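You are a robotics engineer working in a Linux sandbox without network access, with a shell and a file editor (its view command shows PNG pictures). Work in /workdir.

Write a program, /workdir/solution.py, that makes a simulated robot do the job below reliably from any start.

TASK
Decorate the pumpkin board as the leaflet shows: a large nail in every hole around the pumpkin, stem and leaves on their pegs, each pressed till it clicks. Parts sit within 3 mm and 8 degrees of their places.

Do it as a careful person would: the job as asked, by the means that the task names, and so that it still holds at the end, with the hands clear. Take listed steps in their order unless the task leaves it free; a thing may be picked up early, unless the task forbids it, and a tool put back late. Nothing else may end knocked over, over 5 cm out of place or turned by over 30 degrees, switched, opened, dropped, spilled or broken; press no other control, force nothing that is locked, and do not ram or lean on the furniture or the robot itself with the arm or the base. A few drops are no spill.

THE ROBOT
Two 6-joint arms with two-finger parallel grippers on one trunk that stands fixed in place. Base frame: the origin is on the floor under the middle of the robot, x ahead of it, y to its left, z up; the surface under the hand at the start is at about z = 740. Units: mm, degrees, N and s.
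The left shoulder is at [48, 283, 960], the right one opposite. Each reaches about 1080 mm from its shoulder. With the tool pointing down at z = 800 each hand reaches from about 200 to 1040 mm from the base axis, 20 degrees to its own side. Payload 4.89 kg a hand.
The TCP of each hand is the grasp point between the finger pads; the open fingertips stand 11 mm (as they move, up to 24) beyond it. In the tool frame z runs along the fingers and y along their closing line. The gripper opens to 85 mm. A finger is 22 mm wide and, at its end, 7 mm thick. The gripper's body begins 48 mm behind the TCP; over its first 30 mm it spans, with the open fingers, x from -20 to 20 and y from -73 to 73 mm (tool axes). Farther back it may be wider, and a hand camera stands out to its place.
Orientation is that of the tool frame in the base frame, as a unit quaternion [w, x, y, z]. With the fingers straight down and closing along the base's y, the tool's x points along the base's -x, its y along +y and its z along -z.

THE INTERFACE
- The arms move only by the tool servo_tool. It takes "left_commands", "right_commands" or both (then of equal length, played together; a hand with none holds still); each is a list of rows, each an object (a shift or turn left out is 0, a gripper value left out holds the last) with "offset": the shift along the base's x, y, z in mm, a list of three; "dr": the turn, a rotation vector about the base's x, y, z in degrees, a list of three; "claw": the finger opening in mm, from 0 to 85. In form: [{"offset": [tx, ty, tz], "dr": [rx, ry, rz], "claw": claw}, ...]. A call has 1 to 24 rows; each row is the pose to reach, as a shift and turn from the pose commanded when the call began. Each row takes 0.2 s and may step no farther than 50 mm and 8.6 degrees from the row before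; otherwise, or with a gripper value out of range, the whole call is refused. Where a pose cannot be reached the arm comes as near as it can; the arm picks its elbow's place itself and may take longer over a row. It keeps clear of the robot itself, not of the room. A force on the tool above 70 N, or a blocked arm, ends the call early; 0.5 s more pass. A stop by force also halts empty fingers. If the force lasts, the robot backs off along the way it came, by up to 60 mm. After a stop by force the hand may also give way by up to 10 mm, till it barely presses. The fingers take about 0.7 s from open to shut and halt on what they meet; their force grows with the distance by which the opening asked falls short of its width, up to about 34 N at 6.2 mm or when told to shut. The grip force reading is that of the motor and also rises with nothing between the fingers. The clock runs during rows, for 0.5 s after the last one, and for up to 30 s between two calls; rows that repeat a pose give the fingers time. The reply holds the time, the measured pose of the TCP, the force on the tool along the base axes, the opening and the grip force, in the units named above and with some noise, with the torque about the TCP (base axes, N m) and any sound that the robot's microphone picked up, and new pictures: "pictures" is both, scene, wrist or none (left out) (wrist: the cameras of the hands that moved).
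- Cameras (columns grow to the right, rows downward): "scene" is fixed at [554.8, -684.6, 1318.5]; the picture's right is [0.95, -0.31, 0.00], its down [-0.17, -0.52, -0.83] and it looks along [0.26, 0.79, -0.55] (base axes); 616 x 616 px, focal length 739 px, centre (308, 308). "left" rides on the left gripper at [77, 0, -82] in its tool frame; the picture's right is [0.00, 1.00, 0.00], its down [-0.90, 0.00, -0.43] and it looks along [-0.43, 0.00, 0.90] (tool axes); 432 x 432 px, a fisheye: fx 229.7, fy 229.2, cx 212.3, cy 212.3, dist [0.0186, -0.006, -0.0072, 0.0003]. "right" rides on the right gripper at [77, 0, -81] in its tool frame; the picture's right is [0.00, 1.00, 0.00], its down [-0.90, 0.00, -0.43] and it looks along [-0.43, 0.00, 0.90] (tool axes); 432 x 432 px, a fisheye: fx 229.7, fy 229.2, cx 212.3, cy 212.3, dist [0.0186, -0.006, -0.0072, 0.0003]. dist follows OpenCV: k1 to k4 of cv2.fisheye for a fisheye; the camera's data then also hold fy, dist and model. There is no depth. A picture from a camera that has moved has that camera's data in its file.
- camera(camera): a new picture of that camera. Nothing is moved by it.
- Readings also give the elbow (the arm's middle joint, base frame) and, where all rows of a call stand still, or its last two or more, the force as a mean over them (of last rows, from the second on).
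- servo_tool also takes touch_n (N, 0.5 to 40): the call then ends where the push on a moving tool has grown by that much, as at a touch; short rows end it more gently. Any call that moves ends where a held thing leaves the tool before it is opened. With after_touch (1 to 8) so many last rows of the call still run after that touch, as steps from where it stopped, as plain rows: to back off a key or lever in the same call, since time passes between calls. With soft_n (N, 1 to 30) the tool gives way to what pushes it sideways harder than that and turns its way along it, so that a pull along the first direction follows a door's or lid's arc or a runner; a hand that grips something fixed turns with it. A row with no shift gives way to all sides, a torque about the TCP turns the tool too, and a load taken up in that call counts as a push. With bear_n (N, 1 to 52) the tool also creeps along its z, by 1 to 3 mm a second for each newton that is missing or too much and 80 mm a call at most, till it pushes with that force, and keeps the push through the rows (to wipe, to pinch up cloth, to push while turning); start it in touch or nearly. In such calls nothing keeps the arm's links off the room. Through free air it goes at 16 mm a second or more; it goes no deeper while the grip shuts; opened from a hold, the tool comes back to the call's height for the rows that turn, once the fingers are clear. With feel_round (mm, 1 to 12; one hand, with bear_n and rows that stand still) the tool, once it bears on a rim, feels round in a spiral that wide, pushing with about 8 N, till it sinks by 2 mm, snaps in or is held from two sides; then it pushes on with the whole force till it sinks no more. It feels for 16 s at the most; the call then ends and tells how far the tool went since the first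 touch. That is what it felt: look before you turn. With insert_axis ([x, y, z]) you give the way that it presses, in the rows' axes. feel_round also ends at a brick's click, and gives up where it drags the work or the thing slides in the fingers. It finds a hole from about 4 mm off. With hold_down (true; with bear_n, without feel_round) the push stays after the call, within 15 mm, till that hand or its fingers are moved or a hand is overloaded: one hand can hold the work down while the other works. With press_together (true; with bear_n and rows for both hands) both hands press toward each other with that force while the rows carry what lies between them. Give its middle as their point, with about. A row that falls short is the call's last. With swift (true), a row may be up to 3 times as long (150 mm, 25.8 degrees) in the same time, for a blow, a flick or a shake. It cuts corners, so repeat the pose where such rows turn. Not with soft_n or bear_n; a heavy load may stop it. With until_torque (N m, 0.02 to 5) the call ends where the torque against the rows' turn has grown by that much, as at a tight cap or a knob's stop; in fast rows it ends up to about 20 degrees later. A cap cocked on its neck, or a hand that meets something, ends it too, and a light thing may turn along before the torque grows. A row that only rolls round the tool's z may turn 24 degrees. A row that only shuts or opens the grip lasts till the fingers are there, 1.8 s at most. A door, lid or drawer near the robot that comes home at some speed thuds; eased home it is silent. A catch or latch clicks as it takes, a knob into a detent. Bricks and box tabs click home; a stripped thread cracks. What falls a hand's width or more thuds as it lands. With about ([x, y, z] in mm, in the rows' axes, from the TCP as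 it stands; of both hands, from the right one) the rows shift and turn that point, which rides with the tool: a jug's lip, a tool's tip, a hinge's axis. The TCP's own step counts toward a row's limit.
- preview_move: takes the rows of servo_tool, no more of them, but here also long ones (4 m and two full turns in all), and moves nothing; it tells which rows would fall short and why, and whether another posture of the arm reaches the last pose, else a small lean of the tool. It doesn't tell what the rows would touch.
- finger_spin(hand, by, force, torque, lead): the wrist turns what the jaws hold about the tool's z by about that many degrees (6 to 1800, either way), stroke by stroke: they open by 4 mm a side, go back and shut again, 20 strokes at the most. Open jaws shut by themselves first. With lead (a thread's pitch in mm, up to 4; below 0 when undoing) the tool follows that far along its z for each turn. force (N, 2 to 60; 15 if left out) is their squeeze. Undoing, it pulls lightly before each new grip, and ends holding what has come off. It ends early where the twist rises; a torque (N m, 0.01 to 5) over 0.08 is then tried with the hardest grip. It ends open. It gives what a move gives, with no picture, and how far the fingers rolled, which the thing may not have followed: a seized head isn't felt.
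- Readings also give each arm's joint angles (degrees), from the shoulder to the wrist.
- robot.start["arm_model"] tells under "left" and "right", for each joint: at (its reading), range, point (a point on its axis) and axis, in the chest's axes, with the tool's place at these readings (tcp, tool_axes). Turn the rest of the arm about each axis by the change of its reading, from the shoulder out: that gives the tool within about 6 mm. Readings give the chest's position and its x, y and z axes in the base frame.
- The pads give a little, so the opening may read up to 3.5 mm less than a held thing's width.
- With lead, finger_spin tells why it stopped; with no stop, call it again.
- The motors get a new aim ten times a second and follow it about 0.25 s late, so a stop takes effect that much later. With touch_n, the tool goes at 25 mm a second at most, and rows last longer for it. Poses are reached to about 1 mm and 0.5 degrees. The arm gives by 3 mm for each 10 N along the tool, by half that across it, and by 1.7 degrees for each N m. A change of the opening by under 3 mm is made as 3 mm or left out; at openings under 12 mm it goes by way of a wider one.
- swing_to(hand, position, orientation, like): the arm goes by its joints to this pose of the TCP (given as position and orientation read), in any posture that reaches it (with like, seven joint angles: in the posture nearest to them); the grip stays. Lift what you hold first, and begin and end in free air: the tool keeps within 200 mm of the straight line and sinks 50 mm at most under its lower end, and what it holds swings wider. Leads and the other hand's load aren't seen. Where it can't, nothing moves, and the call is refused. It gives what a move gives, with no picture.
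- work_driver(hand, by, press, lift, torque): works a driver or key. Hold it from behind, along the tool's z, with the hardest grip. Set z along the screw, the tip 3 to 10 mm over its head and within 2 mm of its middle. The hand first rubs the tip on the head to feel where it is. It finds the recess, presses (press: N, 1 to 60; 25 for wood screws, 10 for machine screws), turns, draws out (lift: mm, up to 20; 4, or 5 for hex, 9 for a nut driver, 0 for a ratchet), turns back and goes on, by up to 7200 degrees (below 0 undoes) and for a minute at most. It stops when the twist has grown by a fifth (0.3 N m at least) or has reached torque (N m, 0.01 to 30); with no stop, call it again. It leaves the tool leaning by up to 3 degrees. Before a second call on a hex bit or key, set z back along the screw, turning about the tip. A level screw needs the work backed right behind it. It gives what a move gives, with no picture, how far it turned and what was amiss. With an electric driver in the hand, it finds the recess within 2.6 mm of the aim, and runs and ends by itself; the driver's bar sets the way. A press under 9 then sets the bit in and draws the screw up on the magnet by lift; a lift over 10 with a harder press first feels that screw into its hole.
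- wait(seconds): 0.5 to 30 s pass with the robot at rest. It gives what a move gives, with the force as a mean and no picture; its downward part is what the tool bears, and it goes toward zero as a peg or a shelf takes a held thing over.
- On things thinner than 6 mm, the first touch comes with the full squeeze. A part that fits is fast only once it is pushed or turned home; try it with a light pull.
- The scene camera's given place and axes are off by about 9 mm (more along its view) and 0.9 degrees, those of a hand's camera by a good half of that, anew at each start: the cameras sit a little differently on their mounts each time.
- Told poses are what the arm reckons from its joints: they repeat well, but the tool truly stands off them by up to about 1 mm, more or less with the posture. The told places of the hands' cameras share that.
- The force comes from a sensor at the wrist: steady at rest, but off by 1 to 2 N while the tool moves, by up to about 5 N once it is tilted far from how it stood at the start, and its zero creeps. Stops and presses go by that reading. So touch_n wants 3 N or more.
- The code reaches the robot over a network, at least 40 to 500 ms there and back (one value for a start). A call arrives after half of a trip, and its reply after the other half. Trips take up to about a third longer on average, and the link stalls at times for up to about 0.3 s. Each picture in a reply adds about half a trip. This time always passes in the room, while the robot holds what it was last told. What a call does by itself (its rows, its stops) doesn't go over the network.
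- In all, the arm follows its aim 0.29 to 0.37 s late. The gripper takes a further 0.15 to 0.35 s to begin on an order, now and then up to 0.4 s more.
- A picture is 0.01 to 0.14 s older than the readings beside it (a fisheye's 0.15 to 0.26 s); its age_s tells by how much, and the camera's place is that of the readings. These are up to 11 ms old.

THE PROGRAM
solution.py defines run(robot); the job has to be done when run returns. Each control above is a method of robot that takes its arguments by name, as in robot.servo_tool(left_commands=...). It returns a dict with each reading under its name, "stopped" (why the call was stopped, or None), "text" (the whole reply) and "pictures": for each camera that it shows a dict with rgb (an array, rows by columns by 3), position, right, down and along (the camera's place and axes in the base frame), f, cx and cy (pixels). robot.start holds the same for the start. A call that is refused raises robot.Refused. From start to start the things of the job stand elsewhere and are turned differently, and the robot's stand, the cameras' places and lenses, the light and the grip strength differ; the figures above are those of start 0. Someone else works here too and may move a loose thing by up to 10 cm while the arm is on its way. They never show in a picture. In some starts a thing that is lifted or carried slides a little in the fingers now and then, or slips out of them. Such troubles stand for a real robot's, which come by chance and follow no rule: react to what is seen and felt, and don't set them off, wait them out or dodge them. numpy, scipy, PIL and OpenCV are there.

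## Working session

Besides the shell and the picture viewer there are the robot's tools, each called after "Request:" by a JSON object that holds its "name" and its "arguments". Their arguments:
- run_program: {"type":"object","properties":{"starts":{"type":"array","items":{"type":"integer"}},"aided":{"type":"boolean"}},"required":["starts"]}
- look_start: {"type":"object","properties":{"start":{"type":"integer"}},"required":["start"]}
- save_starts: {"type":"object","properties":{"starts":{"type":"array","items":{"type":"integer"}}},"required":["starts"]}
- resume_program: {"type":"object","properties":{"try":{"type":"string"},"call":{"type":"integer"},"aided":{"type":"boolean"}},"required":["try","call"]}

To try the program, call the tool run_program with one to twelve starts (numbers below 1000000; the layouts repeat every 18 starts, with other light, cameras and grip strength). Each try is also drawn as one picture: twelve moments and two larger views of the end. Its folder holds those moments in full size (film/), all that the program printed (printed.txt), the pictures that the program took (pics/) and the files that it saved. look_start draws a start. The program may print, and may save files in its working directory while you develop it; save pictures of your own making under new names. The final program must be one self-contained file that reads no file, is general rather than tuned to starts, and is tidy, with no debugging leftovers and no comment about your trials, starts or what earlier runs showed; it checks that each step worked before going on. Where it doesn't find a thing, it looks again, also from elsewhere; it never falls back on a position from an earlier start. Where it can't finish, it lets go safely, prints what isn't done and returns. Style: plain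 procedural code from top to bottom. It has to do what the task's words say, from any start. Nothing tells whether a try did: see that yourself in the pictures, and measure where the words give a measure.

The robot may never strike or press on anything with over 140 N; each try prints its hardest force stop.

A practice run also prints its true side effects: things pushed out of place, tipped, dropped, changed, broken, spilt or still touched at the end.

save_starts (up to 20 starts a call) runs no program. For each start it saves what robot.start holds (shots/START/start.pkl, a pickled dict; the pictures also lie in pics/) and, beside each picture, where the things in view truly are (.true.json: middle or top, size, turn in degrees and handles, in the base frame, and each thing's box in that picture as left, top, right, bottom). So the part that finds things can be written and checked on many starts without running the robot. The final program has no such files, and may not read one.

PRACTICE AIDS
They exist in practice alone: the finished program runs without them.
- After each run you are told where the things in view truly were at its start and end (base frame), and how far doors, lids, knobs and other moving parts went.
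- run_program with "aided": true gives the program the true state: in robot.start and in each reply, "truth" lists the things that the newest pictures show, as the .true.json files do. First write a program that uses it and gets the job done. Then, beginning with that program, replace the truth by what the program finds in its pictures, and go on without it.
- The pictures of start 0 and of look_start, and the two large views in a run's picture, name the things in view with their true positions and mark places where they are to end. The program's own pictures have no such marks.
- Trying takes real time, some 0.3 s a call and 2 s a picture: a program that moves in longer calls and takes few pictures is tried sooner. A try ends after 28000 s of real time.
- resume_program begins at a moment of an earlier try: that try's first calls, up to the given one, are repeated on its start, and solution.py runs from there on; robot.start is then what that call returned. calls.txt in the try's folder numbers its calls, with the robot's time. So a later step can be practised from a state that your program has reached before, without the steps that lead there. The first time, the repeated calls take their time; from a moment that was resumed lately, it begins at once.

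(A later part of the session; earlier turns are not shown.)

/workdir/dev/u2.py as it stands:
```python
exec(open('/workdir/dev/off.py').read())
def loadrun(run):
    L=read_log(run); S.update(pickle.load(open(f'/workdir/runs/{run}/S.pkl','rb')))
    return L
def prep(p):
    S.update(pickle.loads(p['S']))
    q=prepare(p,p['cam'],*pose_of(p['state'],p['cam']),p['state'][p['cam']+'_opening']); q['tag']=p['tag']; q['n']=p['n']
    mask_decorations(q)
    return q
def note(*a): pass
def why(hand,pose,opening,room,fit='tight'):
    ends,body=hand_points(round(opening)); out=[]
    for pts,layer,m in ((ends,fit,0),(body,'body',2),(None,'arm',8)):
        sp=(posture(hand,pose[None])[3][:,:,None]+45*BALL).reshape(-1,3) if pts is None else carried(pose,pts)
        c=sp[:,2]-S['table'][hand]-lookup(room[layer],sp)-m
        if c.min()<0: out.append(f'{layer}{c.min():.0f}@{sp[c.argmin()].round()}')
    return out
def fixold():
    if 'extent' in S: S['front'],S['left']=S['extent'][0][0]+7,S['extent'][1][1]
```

```bash
cd /workdir && ls src dev && wc -l src/*.py && cat dev/b.sh && cat dev/prop.py && cat dev/h8.py
```

```text
dev:
aloft.pkl
b.sh
base_015_start0.pkl
base_015_start11.pkl
base_015_start16.pkl
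base_015_start3.pkl
base_015_start6.pkl
cal.pkl
cal1.py
cal2.py
cal7.pkl
cand0.pkl
cand1.pkl
cand10.pkl
cand11.pkl
cand12.pkl
cand13.pkl
cand14.pkl
cand15.pkl
cand16.pkl
cand17.pkl
cand2.pkl
cand3.pkl
cand4.pkl
cand5.pkl
cand6.pkl
cand7.pkl
cand8.pkl
cand9.pkl
conv.py
e1.py
e2.py
e3.py
e4.py
e5.py
e6.py
e7.py
e8.py
e9.py
ed.py
g1.py
g2.py
g3.py
g4.py
g5.py
h1.py
h2.py
h3.py
h4.py
h5.py
h6.py
h7.py
h8.py
heldpics.pkl
hook.py
kin.py
lib.py
map0.pkl
map1.pkl
map10.pkl
map11.pkl
map12.pkl
map13.pkl
map14.pkl
map15.pkl
map16.pkl
map17.pkl
map2.pkl
map3.pkl
map4.pkl
map5.pkl
map6.pkl
map7.pkl
map8.pkl
map9.pkl
mk.sh
mkstate.py
mont.py
obs.pkl
off.py
p8.sh
par.sh
patcha.pkl
patchb.pkl
prop.py
r.sh
rect1.py
src_017
src_018
src_019_twohand
src_024
state_019_start30.pkl
state_019_start33.pkl
state_019_start48.pkl
state_021_start35.pkl
sum.sh
t.py
t1.py
t10.py
t11.py
t12.py
t13.py
t14.py
t15.py
t16.py
t17.py
t18.py
t19.py
t2.py
t20.py
t3.py
t4.py
t5.py
t6.py
t7.py
t8.py
t9.py
tail.py
tail_drop.py
tail_hard.py
tail_pull.py
tail_res.py
tail_up.py
things0.pkl
things1.pkl
things10.pkl
things11.pkl
things12.pkl
things13.pkl
things14.pkl
things15.pkl
things16.pkl
things17.pkl
things2.pkl
things3.pkl
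things4.pkl
things5.pkl
things6.pkl
things7.pkl
things8.pkl
things9.pkl
truth.pkl
u1.py
u2.py
u3.py
u4.py
u5.py
u6.py
u7.py
u8.py
u9.py
vis.py
w1.py
w10.py
w11.py
w12.py
w2.py
w3.py
w4.py
w5.py
w6.py
w7.py
w8.py
w9.py
x1.py
x2.py
x3.py
x4.py
x5.py
x6.py
x7.py
x8.py
x9.py
y0.py
y1.py
y2.py
y3.py
z1.py

src:
00_head.py
10_geom.py
30_board.py
40_map.py
50_things.py
60_plan.py
65_grips.py
70_arm.py
75_survey.py
80_act.py
90_run.py
   47 src/00_head.py
  152 src/10_geom.py
  157 src/30_board.py
  205 src/40_map.py
  372 src/50_things.py
  171 src/60_plan.py
  193 src/65_grips.py
  141 src/70_arm.py
  161 src/75_survey.py
  313 src/80_act.py
  100 src/90_run.py
 2012 total
#!/bin/bash
cd /workdir; cat src/[0-8]*.py dev/hook.py "$@" > solution.py; python3 -m py_compile solution.py
def part_tops(margin):
    """The height of the set parts over the board at each cell, this far inside their outlines."""
    layer = np.zeros(CELLS, np.float32)
    for name in set(S['set']) & set(PEGS):
        paint(layer, placed(S['board'], PEGS[name] + part_outline(name) - margin * normals_of(part_outline(name))), PART_THICK)
    return layer


def axis_points(nails, lengths):
    """Points at these lengths from the heads of nails given as rows of (x, y, height, heading, rise)."""
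    flat, up = along(nails[:, 4]).T
    return nails[:, None, :3] + np.c_[flat[:, None] * along(nails[:, 3]), up][:, None] * np.asarray(lengths)[:, None]


def edge_layer(pic):
    """The picture's edges as cosine and sine of twice their heading, and how colourless it is."""
    down, right = np.gradient(cv2.GaussianBlur(np.log(pic['grey'] + 25), (0, 0), 0.7))
    xx, xy, yy = (cv2.GaussianBlur(a, (0, 0), 1.4) for a in (right * right, right * down, down * down))
    warmth = np.abs(pic['hue'] - S['table hue'][pic['hand']]).sum(-1)
    return np.dstack([(yy - xx) / (xx + yy + EPS ** 2), -2 * xy / (xx + yy + EPS ** 2),
                      np.clip(1.5 - warmth / 0.25, 0, 1), pic['clear']]).astype(np.float32)

EPS=0.015
def shank_scores(views, nails, parts):
    """How well the views show a shank along each axis, and nothing beyond its ends."""
    points = axis_points(nails, np.r_[np.linspace(5, 35, 8), -9, 48])
    on_part = lookup(parts, points) > 0
    total, seen = 0, 0
    for pic, layer in views:
        spots = points + S['table'][pic['hand']] * UP
        ends = project(pic, spots[:, -2:])
        doubled = along(2 * heading_of((ends[:, 1] - ends[:, 0]).T))
        found = sample(pic, spots, layer)
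        clear = (found[..., 3] > 0.9) & ~on_part
        total += clear * (found[..., :2] * doubled[:, None]).sum(-1) + on_part * found[..., 2]
        seen += clear | on_part
    shown = total / np.maximum(seen, 0.6 * len(views))
    halves = np.array([shown[:, :4].mean(1), shown[:, 4:8].mean(1)])
    return 0.5 * (halves.min(0) + halves.mean(0)) - 0.4 * np.maximum(shown[:, 8:].max(1), 0)


def propped_nails(pics, middle, half=50):
    """Nails near a spot that lie across a step, or on a part."""
    ground, parts, rng = supports() + part_tops(0), part_tops(3), np.random.default_rng(0)
    nails = rng.uniform([-half, -half, 0, 0, 0], [half, half, 0, 360, 0], (150000, 5)) + np.r_[middle, 0, 0, 0]
    lengths = np.arange(0, 37, 3.0)
    under = lookup(ground, axis_points(nails, lengths))
    nails[:, 2] = under[:, 0] + 5.0
    rises = np.degrees(np.arctan2(under[:, 1:] + 1.3 - nails[:, 2:3], lengths[1:]))
    nails[:, 4] = rises.max(1)
    nails = nails[((np.abs(nails[:, 4] + NAIL_SLOPE) > 2) | (under[:, 0] > BOARD_THICK)) & (nails[:, 4] < 60)]
    near = sorted(pics, key=lambda pic: -view_weight(pic, at_height(middle, board_top(pic['hand']))))[:6]
    if len(nails) < 100 or len(near) < 2:
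        return []
    views = [(pic, edge_layer(pic)) for pic in near]
    nails = nails[np.argsort(-shank_scores(views, nails, parts))[:30]]
    for spread in (1.0, 1.0, 0.6, 0.6, 0.3):
        tries = nails[:, None] + spread * rng.normal(0, [1.5, 1.5, 1.5, 3, 3], (len(nails), 120, 5))
        scores = shank_scores(views, tries.reshape(-1, 5), parts).reshape(len(nails), -1)
        nails = tries[np.arange(len(nails)), scores.argmax(1)]
    scores=scores.max(1); k=np.argsort(-scores)
    return [(nails[i],axis_points(nails[i][None],[HEAD_BACK])[0,0],scores[i]) for i in k]
exec(open('/workdir/dev/u2.py').read()); exec(open('/workdir/dev/prop.py').read())
L=loadrun('024_start35')
for n,spot in ((805,(699,113,761)),(841,(830,139,761)),(1150,(684,98,759)),(1230,(915,-3,767)),(1397,(917,109,767)),(1542,(674,97,752)),(1650,(687,-79,760))):
    pics=[prep(p) for p in [p for p in L if p['n']>n][:5]]; t=time.time()
    r=propped_nails(pics,np.array(spot[:2])+np.array([12.,-9]))
    out=[]
    for a,m,s in r:
        if all(np.linalg.norm(m-o[1])>10 for o in out): out.append((a,m,s))
    print(n,f'{time.time()-t:.1f}s',[((m+[0,0,740]-spot).round(1).tolist(),a[3:].round().tolist(),round(float(s),2)) for a,m,s in out[:3]])
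```

```bash
cd /workdir && cat src/00_head.py src/10_geom.py src/30_board.py src/40_map.py
```

```text
"""Decorates the pumpkin board: stem, leaves, the right eight nails, then the left eight.

Units are mm, degrees and N. A hand's attitude is (yaw, tilt): yaw about the vertical, tilt about
the fingers' closing line, positive where the hand's camera goes up.
"""
from functools import lru_cache
from itertools import islice, product

import cv2
import numpy as np
from scipy import ndimage
from scipy.optimize import least_squares
from scipy.spatial.transform import Rotation

HANDS = ('right', 'left')
SIDE = {'right': -1, 'left': 1}
OTHER = {'right': 'left', 'left': 'right'}
UP = np.array([0.0, 0.0, 1.0])

# The kit, in the board's frame: origin in the board's middle, the stem toward +y.
BOARD_HALF, BOARD_THICK = 125.0, 18.0
HOLES = np.array([
    (26.75, 53.2), (58.44, 44.05), (83.4, 20.77), (96.23, -10.18), (91.62, -43.75), (75.33, -73.31),
    (45.78, -88.27), (13.99, -94.16), (-19.61, -93.68), (-51.39, -91.79), (-79.91, -73.62),
    (-96.27, -43.92), (-97.33, -10.3), (-82.4, 20.4), (-60.0, 45.38), (-27.31, 54.77)])
PLANK_LINES = (-77.0, -25.0, 25.0, 72.5)
PUMPKIN_MIDDLE = np.array([0.0, -20.0])
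PUMPKIN_RADII = np.array([
    102.2, 102.0, 101.6, 100.4, 98.3, 96.0, 93.9, 92.9, 88.4, 85.3, 82.0, 82.8, 81.8, 78.4, 74.8,
    73.7, 74.9, 78.7, 83.0, 84.5, 86.6, 90.0, 93.2, 94.7, 95.7, 95.9, 96.9, 98.4, 100.7, 103.0,
    104.8, 105.7, 105.1, 104.8, 103.9, 103.2, 101.8, 99.7, 97.9, 95.5, 89.3, 89.7, 86.4, 82.1, 83.8,
    83.6, 81.5, 83.8, 87.3, 88.2, 88.3, 90.0, 94.8, 97.2, 98.3, 98.6, 99.4, 100.3, 100.9, 101.3])

PART_THICK, PEG_TALL, PEG_HALF = 12.0, 9.0, 4.0
PEGS = {'stem': np.array([-0.5, 73.4]), 'yellow leaf': np.array([-53.4, 82.3]), 'green leaf': np.array([39.6, 85.4])}
STEM_CORNERS = np.array([
    (-14.3, 60.2), (13.5, 60.2), (11.8, 76), (7.8, 93), (0.5, 106.5), (-10.8, 114.5), (-24.5, 112.3),
    (-31.3, 102.4), (-23.5, 97.5), (-16.5, 101.3), (-10.3, 95.2), (-9.7, 79)])
LEAF_ENDS = {'yellow leaf': np.array([(-36.7, 79.5), (-99.5, 92.2)]), 'green leaf': np.array([(22.8, 81.4), (84.8, 96.0)])}
LEAF_HALF_WIDTHS = np.array([0, 8.5, 13.4, 15.8, 16.9, 16.8, 16.4, 14.5, 12.8, 10.2, 7.3, 4.0, 0])
BLOCK = np.array([(-74, -36), (74, -36), (74, 36), (-74, 36)], float)
SQUARE = np.array([(-1, -1), (1, -1), (1, 1), (-1, 1)], float)
NAIL_LENGTH, HEAD_BACK, HEAD_RADIUS, NAIL_SLOPE, NAIL_STANDS = 39.0, 19.0, 5.5, 6.0, 28.0

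SURE = 0.5  # The score from which on something seen is taken for real.
S = {}  # All that is known of the robot, the table and the job so far.


# ---------------------------------------------------------------- geometry and cameras

def turn(vector):
    return Rotation.from_rotvec(np.asarray(vector, float), degrees=True).as_matrix()


def attitude(yaw, tilt):
    """The tool's axes, as columns."""
    yaw, tilt = np.broadcast_arrays(np.radians(yaw), np.radians(tilt))
    c, s, ct, st = np.cos(yaw), np.sin(yaw), np.cos(tilt), np.sin(tilt)
    rows = [-c * ct, -s, -c * st, -s * ct, c, -s * st, st, 0 * st, -ct]
    return np.stack(rows, -1).reshape(yaw.shape + (3, 3))


def wrap(angle):
    return (angle + 180) % 360 - 180


def along(heading):
    a = np.radians(heading)
    return np.stack([np.cos(a), np.sin(a)], -1)


def heading_of(vector):
    return np.degrees(np.arctan2(vector[1], vector[0]))


def placed(pose, points):
    """Points of a thing's own frame in the base frame; pose is (x, y, yaw)."""
    c, s = along(pose[2])
    return np.asarray(points, float) @ np.array([[c, s], [-s, c]]) + pose[:2]


def at_height(points, z):
    points = np.asarray(points, float)
    return np.concatenate([points[..., :2], np.zeros_like(points[..., :1]) + np.asarray(z)[..., None]], -1)


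def normals_of(outline):
    tangent = np.roll(outline, -1, 0) - np.roll(outline, 1, 0)
    return np.c_[tangent[:, 1], -tangent[:, 0]] / np.linalg.norm(tangent, axis=1)[:, None]


def edge_points(outline, spacing):
    """Points along the sides of an anticlockwise outline, with their outward normals."""
    points, normals = [], []
    for a, b in zip(outline, np.roll(outline, -1, 0)):
        length = np.linalg.norm(b - a)
        n = max(1, round(length / spacing))
        points += [a + (b - a) * (k + 0.5) / n for k in range(n)]
        normals += [np.array([b[1] - a[1], a[0] - b[0]]) / length] * n
    return np.array(points), np.array(normals)


def camera_of(pic, mount=None):
    """The camera's place and axes, corrected for how it truly sits on its mount."""
    mount = S['mount'][pic['hand']] if mount is None else mount
    key = tuple(mount)
    if pic.get('key') != key:
        pic['key'] = key
        pic['camera'] = pic['place'] + pic['axes'] @ mount[:3], pic['axes'] @ turn(mount[3:])
    return pic['camera']


def stretch(pic, angle):
    k, a = pic['dist'], angle * angle
    return 1 + a * (k[0] + a * (k[1] + a * (k[2] + a * k[3])))


def project(pic, points, mount=None):
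    place, axes = camera_of(pic, mount)
    q = (np.asarray(points, float) - place) @ axes
    r = np.hypot(q[..., 0], q[..., 1]) + 1e-9
    angle = np.minimum(np.arctan2(r, q[..., 2]), 1.45)
    s = angle * stretch(pic, angle) / r
    return np.stack([pic['cx'] + pic['f'] * s * q[..., 0], pic['cy'] + pic['fy'] * s * q[..., 1]], -1)


def sample(pic, points, layer, blend=cv2.INTER_LINEAR):
    """A layer of the picture's size, read where the picture shows these points."""
    uv = project(pic, points).astype(np.float32)
    shape = uv.shape[:-1]
    flat = uv.reshape(-1, 2)
    padded = np.concatenate([flat, np.zeros((-len(flat) % 512, 2), np.float32)]).reshape(-1, 512, 2)
    out = cv2.remap(layer, padded, None, blend)
    return out.reshape(-1, *out.shape[2:])[:len(flat)].reshape(shape + out.shape[2:])


def mixed(pic, shares):
    """A layer of so much of the picture's red, green and blue."""
    return cv2.transform(pic['rgb'].astype(np.float32), np.array([shares], np.float32))


def visible(pic, points):
    return sample(pic, points, pic['clear'], cv2.INTER_NEAREST) > 0


def grid(middle, half, step):
    """A square of points; columns run along x, rows along y."""
    a = np.arange(-round(half / step), round(half / step) + 1) * step
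    return np.stack(np.meshgrid(a, a), -1) + middle[:2]


def fingertip(opening):
    return np.sqrt(57.5 ** 2 - (opening / 2 - 5.5) ** 2) - 33.0


def finger_boxes(opening):
    """The fingers and their links as boxes (x0, x1, y0, y1, z0, z1) in the tool frame."""
    y, tip = opening / 2, fingertip(opening)
    boxes = [(-11, 11, y, y + 7, tip - 36, tip), (-8, 8, y, y + 13.5, tip - 36, tip - 5),
             (-19, 19, y, y + 16, tip - 54, tip - 36), (-14, 14, y + 10, y + 32, -95, tip - 42)]
    return boxes + [(x0, x1, -y1, -y0, z0, z1) for x0, x1, y0, y1, z0, z1 in boxes]


def corners_of(box):
    return np.array([(x, y, z) for x in box[:2] for y in box[2:4] for z in box[4:]], float)


def hull_of(pic, points):
    return cv2.convexHull(np.round(project(pic, points)).astype(np.int32))


def prepare(raw, hand, position, axes, opening):
    """A picture with its layers, and with the fingers and the lens's rim masked."""
    rgb = np.asarray(raw['rgb'], np.float32)
    u, _, vt = np.linalg.svd(np.array([raw['right'], raw['down'], raw['along']], float).T)
    logs = np.log(cv2.GaussianBlur(rgb, (0, 0), 0.8) + 8)
    glare = np.clip((rgb.mean(2, keepdims=True) - 215) / 25, 0, 1)
    pic = dict(hand=hand, place=np.array(raw['position'], float), axes=u @ vt, tool=(position, axes), opening=opening,
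               rgb=rgb.astype(np.uint8), grey=rgb.mean(2), hue=logs[..., :2] - logs[..., 1:] + 0.04 * glare,
               **{k: raw[k] for k in ('f', 'fy', 'cx', 'cy', 'dist')})
    mask_fingers(pic)
    return pic


def mask_fingers(pic):
    position, axes = pic['tool']
    rows, columns = np.indices(pic['grey'].shape)
    hidden = (np.hypot(columns - pic['cx'], rows - pic['cy']) > 1.08 * pic['f']).astype(np.uint8)
    hidden[[0, -1]] = hidden[:, [0, -1]] = 1
    y = pic['opening'] / 2
    shapes = [corners_of(box) for box in finger_boxes(pic['opening'])]
    shapes.append(corners_of((-25, 25, -75, 75, -90, -66)))
    for side in (-1, 1):
        shapes.append(np.r_[corners_of((-19, 19, side * 5, side * 20, -80, -72)),
                            corners_of((-19, 19, side * y, side * (y + 16), -40, -30))])
    for shape in shapes:
        cv2.fillConvexPoly(hidden, hull_of(pic, shape @ axes.T + position), 1)
    pic['clear'] = 1 - cv2.dilate(hidden, np.ones((7, 7), np.uint8))


# ---------------------------------------------------------------- the board

PUMPKIN = PUMPKIN_MIDDLE + PUMPKIN_RADII[:, None] * along(np.arange(60) * 6.0)
PUMPKIN_NORMALS = normals_of(PUMPKIN)
RIM, RIM_NORMALS = edge_points(BOARD_HALF * SQUARE + (-0.95, 0.45), 16)
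WHITE_EDGE, INTO_WHITE = np.r_[PUMPKIN, RIM], np.r_[PUMPKIN_NORMALS, -RIM_NORMALS]


def board_top(hand):
    return S['table'][hand] + BOARD_THICK


def board_template(yaw, step):
    """+1 where the board is white and -1 on the pumpkin, centred on the pumpkin."""
    half = round(125 / step)
    template = np.zeros((2 * half + 1, 2 * half + 1), np.float32)
    pose = np.array([0, 0, yaw])
    for outline, value in (((BOARD_HALF - 4) * SQUARE, 1), (PUMPKIN, -1)):
        points = placed(pose, outline - PUMPKIN_MIDDLE) / step + half
        cv2.fillPoly(template, [np.round(points * 16).astype(np.int32)], value, shift=4)
    return template


def search_board(pics, middle, half, yaws, step=3.0):
    """The pose at which the pictures look most like the board, and the correlation there."""
    points = grid(middle, half + 125, step)
    total, weight = np.zeros(points.shape[:2], np.float32), np.zeros(points.shape[:2], np.float32)
    for pic in pics:
        surface = at_height(points, board_top(pic['hand']))
        near = (np.linalg.norm(surface - pic['place'], axis=-1) / 300).astype(np.float32) ** -8
        near *= visible(pic, surface)
        total += near * np.log(sample(pic, surface, pic['grey']) + 10)
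        weight += near
    seen = (weight > 0).astype(np.float32)
    image = total / (weight + 1e-12)
    best = (-1.0, None)
    for yaw in yaws:
        template = board_template(yaw, step)
        area = np.abs(template)
        n, t, i, ii, it = (cv2.matchTemplate(a, b, cv2.TM_CCORR) for a, b in (
            (seen, area), (seen, template), (image, area), (image * image, area), (image, template)))
        n = np.maximum(n, 1)
        spread = np.maximum(n - t * t / n, 0.25 * area.sum()) * np.maximum(ii - i * i / n, 0.01 * n)
        score = (it - i * t / n) / np.sqrt(spread)
        row, column = np.unravel_index(score.argmax(), score.shape)
        if score[row, column] > best[0]:
            centre = points[row + len(template) // 2, column + len(template) // 2]
            best = score[row, column], np.r_[placed(np.r_[centre, yaw], -PUMPKIN_MIDDLE), yaw]
    return best[1], best[0]


def edge_offsets(pic, layer, points, normals, z, reach):
    """How far along each normal the layer rises most steeply, and by how much it rises there."""
    steps = np.arange(-reach - 2.0, reach + 2.01, 0.25)
    line = at_height(points[:, None] + steps[:, None] * normals[:, None], z)
    profile = sample(pic, line, layer, cv2.INTER_CUBIC)
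    slope = ndimage.gaussian_filter1d(profile, 2.0, axis=1, order=1)
    k = 8 + slope[:, 8:-8].argmax(1)
    rows = np.arange(len(points))
    a, b, c = slope[rows, k - 1], slope[rows, k], slope[rows, k + 1]
    offset = steps[k] + 0.25 * np.clip(0.5 * (a - c) / np.minimum(a - 2 * b + c, -1e-6), -1, 1)
    rise = profile[rows, k + 8] - profile[rows, k - 8]
    return offset, np.where(visible(pic, line).all(1), rise, np.nan)


def find_ring(pic, point, reach):
    """The middle of an empty hole's ring near the point, or None."""
    step = 0.25
    r = np.linalg.norm(grid(np.zeros(2), 4.5, step), axis=-1)
    template = cv2.GaussianBlur(np.select([r < 1.7, r < 3.3], [-0.7, 1.0]).astype(np.float32), (0, 0), 2.0)
    z = board_top(pic['hand'])
    patch = at_height(grid(point, reach + 4.5, step), z)
    warm = sample(pic, patch, mixed(pic, (1.5, 0, -0.5)), cv2.INTER_CUBIC)
    match = cv2.matchTemplate(warm, template, cv2.TM_CCOEFF_NORMED)
    row, column = np.unravel_index(match.argmax(), match.shape)
    if match[row, column] < 0.62 or min(row, column) == 0 or max(row, column) == len(match) - 1:
        return None
    around = (match[row, column - 1:column + 2], match[row - 1:row + 2, column])
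    fine = np.array([0.5 * (a - c) / (a - 2 * b + c) for a, b, c in around])
    found = patch[row + len(r) // 2, column + len(r) // 2, :2] + step * fine
    return found if visible(pic, at_height(grid(found, 4, 4), z)).all() else None


def sharpness(pic, points):
    """How finely the picture resolves points of the board: 1 from close above, less from afar or aslant."""
    sight = pic['place'] - at_height(points, board_top(pic['hand']))
    return np.minimum(160 * sight[..., 2] / (sight ** 2).sum(-1), 1)


def fit_board(pic, pose, empty):
    """Fits the board to one picture by the edges of its white and the empty holes' rings; None if they disagree."""
    on_rim = np.arange(len(WHITE_EDGE)) >= len(PUMPKIN)
    rings = {}
    for reach in (7.0, 4.0, 2.0):
        points, normals = placed(pose, WHITE_EDGE), placed(np.r_[0, 0, pose[2]], INTO_WHITE)
        offset, rise = edge_offsets(pic, pic['grey'], points, normals, board_top(pic['hand']), reach)
        weight = sharpness(pic, points) * np.where(on_rim, 0.7, 1)
        rise[on_rim & (((pic['place'][:2] - points) * normals).sum(1) < 0) | (weight < 0.12)] = np.nan
        good = np.nan_to_num(rise) > 25
        if good.sum() < 16:
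            return None
        target = points + offset[:, None] * normals
        if reach == 2.0:
            rings = {k: find_ring(pic, placed(pose, HOLES[k]), 2.5) for k in empty}
            rings = {k: ring for k, ring in rings.items() if ring is not None}
        start = pose

        def misfit(p):
            edges = (weight * ((placed(p, WHITE_EDGE) - target) * normals).sum(1))[good]
            holes = [4 * sharpness(pic, ring) * (placed(p, HOLES[k]) - ring) for k, ring in rings.items()]
            return np.concatenate([edges, *holes, 0.02 * (p - start)])

        fit = least_squares(misfit, pose, loss='cauchy' if reach < 5 else 'soft_l1', f_scale=0.6)
        pose = fit.x
    agreeing = np.abs(fit.fun[:good.sum()]) < np.minimum(0.6, 1.5 * weight[good])
    firmness = np.linalg.svd(normals[good][agreeing], compute_uv=False)
    return pose if agreeing.sum() >= max(16, 0.6 * np.isfinite(rise).sum()) and firmness[1] > 2 else None


def track_board(pic, pose, empty, reach=24):
    """Like fit_board, from a rougher pose."""
    fit = fit_board(pic, pose, empty)
    if fit is None or np.abs(fit - pose).max() > 3:
        yaws = pose[2] + np.arange(-12, 13, 3.0)
        rough, _ = search_board([pic], placed(pose, PUMPKIN_MIDDLE), reach, yaws, 2.0)
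        fit = fit_board(pic, rough, empty)
    return fit


def adjust_mount(hand, pics, pose):
    """Finds how the hand's camera sits, the table's height and the board's pose from views of the rings."""
    yaws = pose[2] + np.arange(-9, 10, 3.0)
    poses = [search_board([pic], placed(pose, PUMPKIN_MIDDLE), 30, yaws, 2.0)[0] for pic in pics]
    for reach in (10, 6, 3):
        views = []
        for pic, guess in zip(pics, poses):
            rings = {i: find_ring(pic, placed(guess, hole), reach) for i, hole in enumerate(HOLES)}
            rings = {i: ring for i, ring in rings.items() if ring is not None}
            if len(rings) >= 3:
                seen = project(pic, at_height(np.array(list(rings.values())), board_top(hand)))
                views.append((pic, HOLES[list(rings)], seen))
        if len(views) < min(5, len(pics)):
            return None

        def misfit(x):
            gaps = [project(pic, at_height(placed(x[6:9], holes), x[9] + BOARD_THICK), x[:6]) - seen
                    for pic, holes, seen in views]
            return np.r_[np.concatenate(gaps).ravel(), 0.02 * x[:3], 0.2 * x[3:6]]

        fit = least_squares(misfit, np.r_[S['mount'][hand], pose, S['table'][hand]], loss='soft_l1', f_scale=0.3)
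        S['mount'][hand], pose, S['table'][hand] = fit.x[:6], fit.x[6:9], fit.x[9]
        poses = [pose] * len(pics)
        for pic in pics:
            mask_fingers(pic)
    return pose if np.percentile(np.abs(fit.fun), 90) < 0.8 else None


# ---------------------------------------------------------------- the table and what stands on it

CORNER, CELLS = np.array([280.0, -780.0]), (1600, 1000)
TALL, WALL, LEAFLET_LEAN = 270.0, 2000.0, 27.0


def cells(step):
    """The middle of every step-th cell of the table's map, which has one cell to the mm."""
    return np.stack(np.meshgrid(np.arange(0, CELLS[1], step), np.arange(0, CELLS[0], step)), -1) + CORNER


def enlarge(layer, step):
    shift = np.array([[step, 0, 0], [0, step, 0]], np.float32)
    return cv2.warpAffine(layer.astype(np.float32), shift, CELLS[::-1], borderMode=cv2.BORDER_REPLICATE)


def lookup(layer, points):
    k = np.round(np.asarray(points)[..., :2] - CORNER).astype(int)
    return layer[np.clip(k[..., 1], 0, CELLS[0] - 1), np.clip(k[..., 0], 0, CELLS[1] - 1)]


def paint(layer, outline, value, margin=0):
    points = [np.round((outline - CORNER) * 16).astype(np.int32)]
    cv2.fillPoly(layer, points, value, shift=4)
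    if margin:
        cv2.polylines(layer, points, True, value, 2 * margin, shift=4)


def grown(layer, radius):
    return cv2.dilate(layer, cv2.getStructuringElement(cv2.MORPH_ELLIPSE, (2 * radius + 1, 2 * radius + 1)))


def learn_table_hue(hand, pics):
    """The table is the bluest large thing in view; all hues are measured from it."""
    hues = np.concatenate([pic['hue'][::4, ::4][pic['clear'][::4, ::4] > 0] for pic in pics])
    S['table hue'][hand] = np.median(hues[hues.sum(1) < np.median(hues.sum(1))], 0)


def hue_at(pic, points):
    return sample(pic, points, pic['hue']) - S['table hue'][pic['hand']]


def view_weight(pic, points):
    """Near views from straight above count most."""
    distance = np.linalg.norm(points - pic['place'], axis=-1)
    return visible(pic, points) * (distance / 200) ** -4 * (np.abs(pic['place'][2] - points[..., 2]) / distance) ** 6


def hue_mosaic(pics, points, height):
    total, weight = np.zeros(points.shape[:-1] + (2,)), np.zeros(points.shape[:-1])
    for pic in pics:
        near = np.linalg.norm(points - pic['place'][:2], axis=-1) < 1.5 * (pic['place'][2] - S['table'][pic['hand']])
        if near.any():
            surface = at_height(points, S['table'][pic['hand']] + height)[near]
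            w = view_weight(pic, surface) ** 2
            total[near] += w[:, None] * hue_at(pic, surface)
            weight[near] += w
    return (total / (weight[..., None] + 1e-30)).astype(np.float32), weight > 0


def carve(pics, bare, step):
    """For each cell, the height from which on some view shows the bare table behind it."""
    points = cells(step)
    covered = (lookup(bare, points) == 0) & (lookup(grown(bare, 120), points) > 0)
    levels = np.r_[np.arange(4, 60, 6.0), np.arange(64, TALL, 12.0)]
    column = np.repeat(points[covered][:, None], len(levels), 1)
    free = np.zeros(column.shape[:2], bool)
    open_table = cv2.erode(bare, np.ones((5, 5)))
    for pic in pics:
        table = S['table'][pic['hand']]
        near = np.linalg.norm(column[:, 0] - pic['place'][:2], axis=1) < 420
        spots = at_height(column[near], table + levels)
        drop = pic['place'][2] - spots[..., 2:]
        behind = pic['place'] + (spots - pic['place']) * (pic['place'][2] - table) / np.maximum(drop, 1)
        free[near] |= (visible(pic, spots) & (drop[..., 0] > 20) & (lookup(open_table, behind) > 0)
                       & (hue_at(pic, spots).sum(-1) < 0.05))
    free = free[:, :-2] & free[:, 1:-1] & free[:, 2:]
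    heights = np.where(lookup(bare, points) > 0, 0, TALL).astype(np.float32)
    heights[covered] = np.where(free.any(1), levels[free.argmax(1)], TALL)
    tall = grown(np.where(heights > 80, cv2.medianBlur(heights, 3), 0), 4)
    return enlarge(np.where(heights > 0, np.maximum(heights, tall), 0), step)


def match_outline(likeness, allowed, points, outline, yaws):
    """Where the outline best encloses the likeness, within the allowed cells: pose and score."""
    inside, outside = (likeness * allowed).astype(np.float32), likeness.astype(np.float32)
    step = points[0, 1, 0] - points[0, 0, 0]
    half = int(np.linalg.norm(outline, axis=1).max() / step) + 6
    best = (np.zeros(3), -1.0)
    for yaw in yaws:
        body = np.zeros((2 * half + 1, 2 * half + 1), np.float32)
        corners = placed(np.array([0, 0, yaw]), outline) / step + half
        cv2.fillPoly(body, [np.round(corners * 16).astype(np.int32)], 1, shift=4)
        band = grown(body, round(8 / step)) - body
        body = cv2.erode(body, np.ones((2, 2)))
        score = cv2.filter2D(inside, -1, body / body.sum()) - cv2.filter2D(outside, -1, band / band.sum())
        row, column = np.unravel_index(score.argmax(), score.shape)
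        if score[row, column] > best[1]:
            best = np.r_[points[row, column], yaw], score[row, column]
    return best


def fit_outline(pics, outline, pose, foot, thick, spacing, reaches=(4.0, 2.5, 1.5), tint=1.0):
    """Fits a flat coloured thing's silhouette; returns the pose and the share of its edge that agrees.

    With a tint of 1 only colour counts, so that shadows don't show; with less, brightness counts too.
    """
    points, normals = edge_points(outline, spacing)
    for reach in reaches:
        where, out = placed(pose, points), placed(np.r_[0, 0, pose[2]], normals)
        targets, in_view = [], 0
        for pic in pics:
            facing = ((pic['place'][:2] - where) * out).sum(1) > 0
            z = S['table'][pic['hand']] + foot + np.where(facing, 0, thick)
            balance = np.exp(S['table hue'][pic['hand']])
            pale = mixed(pic, (-0.5 * tint / balance[0], -0.5 * tint, balance[1]))
            offset, rise = edge_offsets(pic, pale, where, out, z[:, None], reach)
            in_view += np.isfinite(rise).sum()
            good = np.flatnonzero(np.nan_to_num(rise) > 4)
            targets.append((good, where[good] + offset[good, None] * out[good], np.where(facing[good], 0.6, 1.0)))
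        index, target, weight = (np.concatenate(column) for column in zip(*targets))
        if len(index) < 8:
            return pose, 0.0
        start = pose
        fit = least_squares(lambda p: np.r_[weight * ((placed(p, points[index]) - target) * out[index]).sum(1),
                                            0.05 * (p - start)], pose, loss='cauchy', f_scale=0.25 * reach)
        pose = fit.x
    return pose, (np.abs(fit.fun[:-3]) < 0.8).sum() / in_view


def find_blocks(pics, heights):
    """The flat wooden blocks, which are as thick as the board."""
    points = cells(3)
    hue, _ = hue_mosaic(pics, points, BOARD_THICK)
    wood, allowed = np.clip(hue.sum(-1) / 0.1 - 1.2, 0, 1), lookup(heights, points) < 130
    blocks = []
    for _ in range(4):
        pose, score = match_outline(wood, allowed, points, BLOCK, np.arange(0, 180, 6.0))
        if score < 0.45:
            break
        near = sorted(pics, key=lambda pic: np.linalg.norm(pic['place'][:2] - pose[:2]))[:8]
        pose, agreement = fit_outline(near, BLOCK, pose, 0, BOARD_THICK, 8, (6.0, 3.0, 2.0))
        if agreement > 0.5:
            blocks.append(pose)
        allowed &= np.linalg.norm(points - pose[:2], axis=-1) > 60
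    return blocks


def slabs():
    """The board and the blocks, each as its pose and outline."""
    return [(S['board'], BOARD_HALF * SQUARE)] + [(pose, BLOCK) for pose in S['blocks']]


def lean_leaflet(heights):
    """No view gets behind the leaflet, so it is mapped as a wall; it truly leans back from its foot."""
    first = int(S['board'][0] - CORNER[0])
    tall = heights[:, first:] >= TALL - 1
    foot = first + tall.argmax(1)
    labels, _ = ndimage.label(tall.any(1) & (np.abs(foot - foot[int(S['board'][1] - CORNER[1])]) < 20))
    rows = labels == labels[int(S['board'][1] - CORNER[1])]
    if 330 < rows.sum() < 520:
        depth = np.arange(CELLS[1]) - np.percentile(foot[rows], 20) + 6
        region = np.ix_(ndimage.binary_dilation(rows, iterations=25), depth > -20)
        heights[region] = np.minimum(heights[region], np.maximum(depth[depth > -20], 0) / np.tan(np.radians(LEAFLET_LEAN)))


def table_edges(bare):
    """The map's columns of the table's front and back edges and the row of its left edge; walls stand at the last two."""
    rows = bare[bare.any(1)]
    fronts, backs = rows.argmax(1), CELLS[1] - rows[:, ::-1].argmax(1)
    front = int(np.median(fronts))
    left = np.percentile(CELLS[0] - bare[::-1, front + 40:front + 540].argmax(0), 35)
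    return front, int(np.median(backs[backs >= np.percentile(backs, 80)])), int(left)


def map_table(pics):
    """Maps the table's extent, the blocks, and the height of everything that isn't part of the job."""
    hue, seen = hue_mosaic(pics, cells(2), 0)
    covered = ((cv2.GaussianBlur(hue.sum(-1), (0, 0), 1) > 0.06) | ~seen).astype(np.uint8)
    covered = enlarge(cv2.morphologyEx(covered, cv2.MORPH_OPEN, np.ones((4, 4))), 2)
    labels, _ = ndimage.label(covered < 0.5)
    bare = (labels == 1 + np.bincount(labels.ravel())[1:].argmax()).astype(np.uint8)
    paint(bare, placed(S['board'], BOARD_HALF * SQUARE), 0)
    heights = carve(pics, bare, 4)
    S['blocks'] = find_blocks(pics, heights)
    for pose, outline in slabs():
        paint(heights, placed(pose, outline), 0, 22)
    lean_leaflet(heights)
    front, back, left = table_edges(bare)
    S['front'], S['left'] = CORNER + (front, left)
    heights[:, :front + 27] = 0
    heights[left + 5:] = heights[:, back + 5:] = WALL
    S['others'] = heights
    S['foreign'] = cv2.morphologyEx((heights > 0).astype(np.uint8), cv2.MORPH_OPEN,
                                    cv2.getStructuringElement(cv2.MORPH_ELLIPSE, (55, 55)))


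def supports(margin=0):
    """The height of the flat surface under each cell: the table, the board or a block."""
    layer = np.zeros(CELLS, np.float32)
    for pose, outline in slabs():
        paint(layer, placed(pose, outline), BOARD_THICK, margin)
    return layer
```

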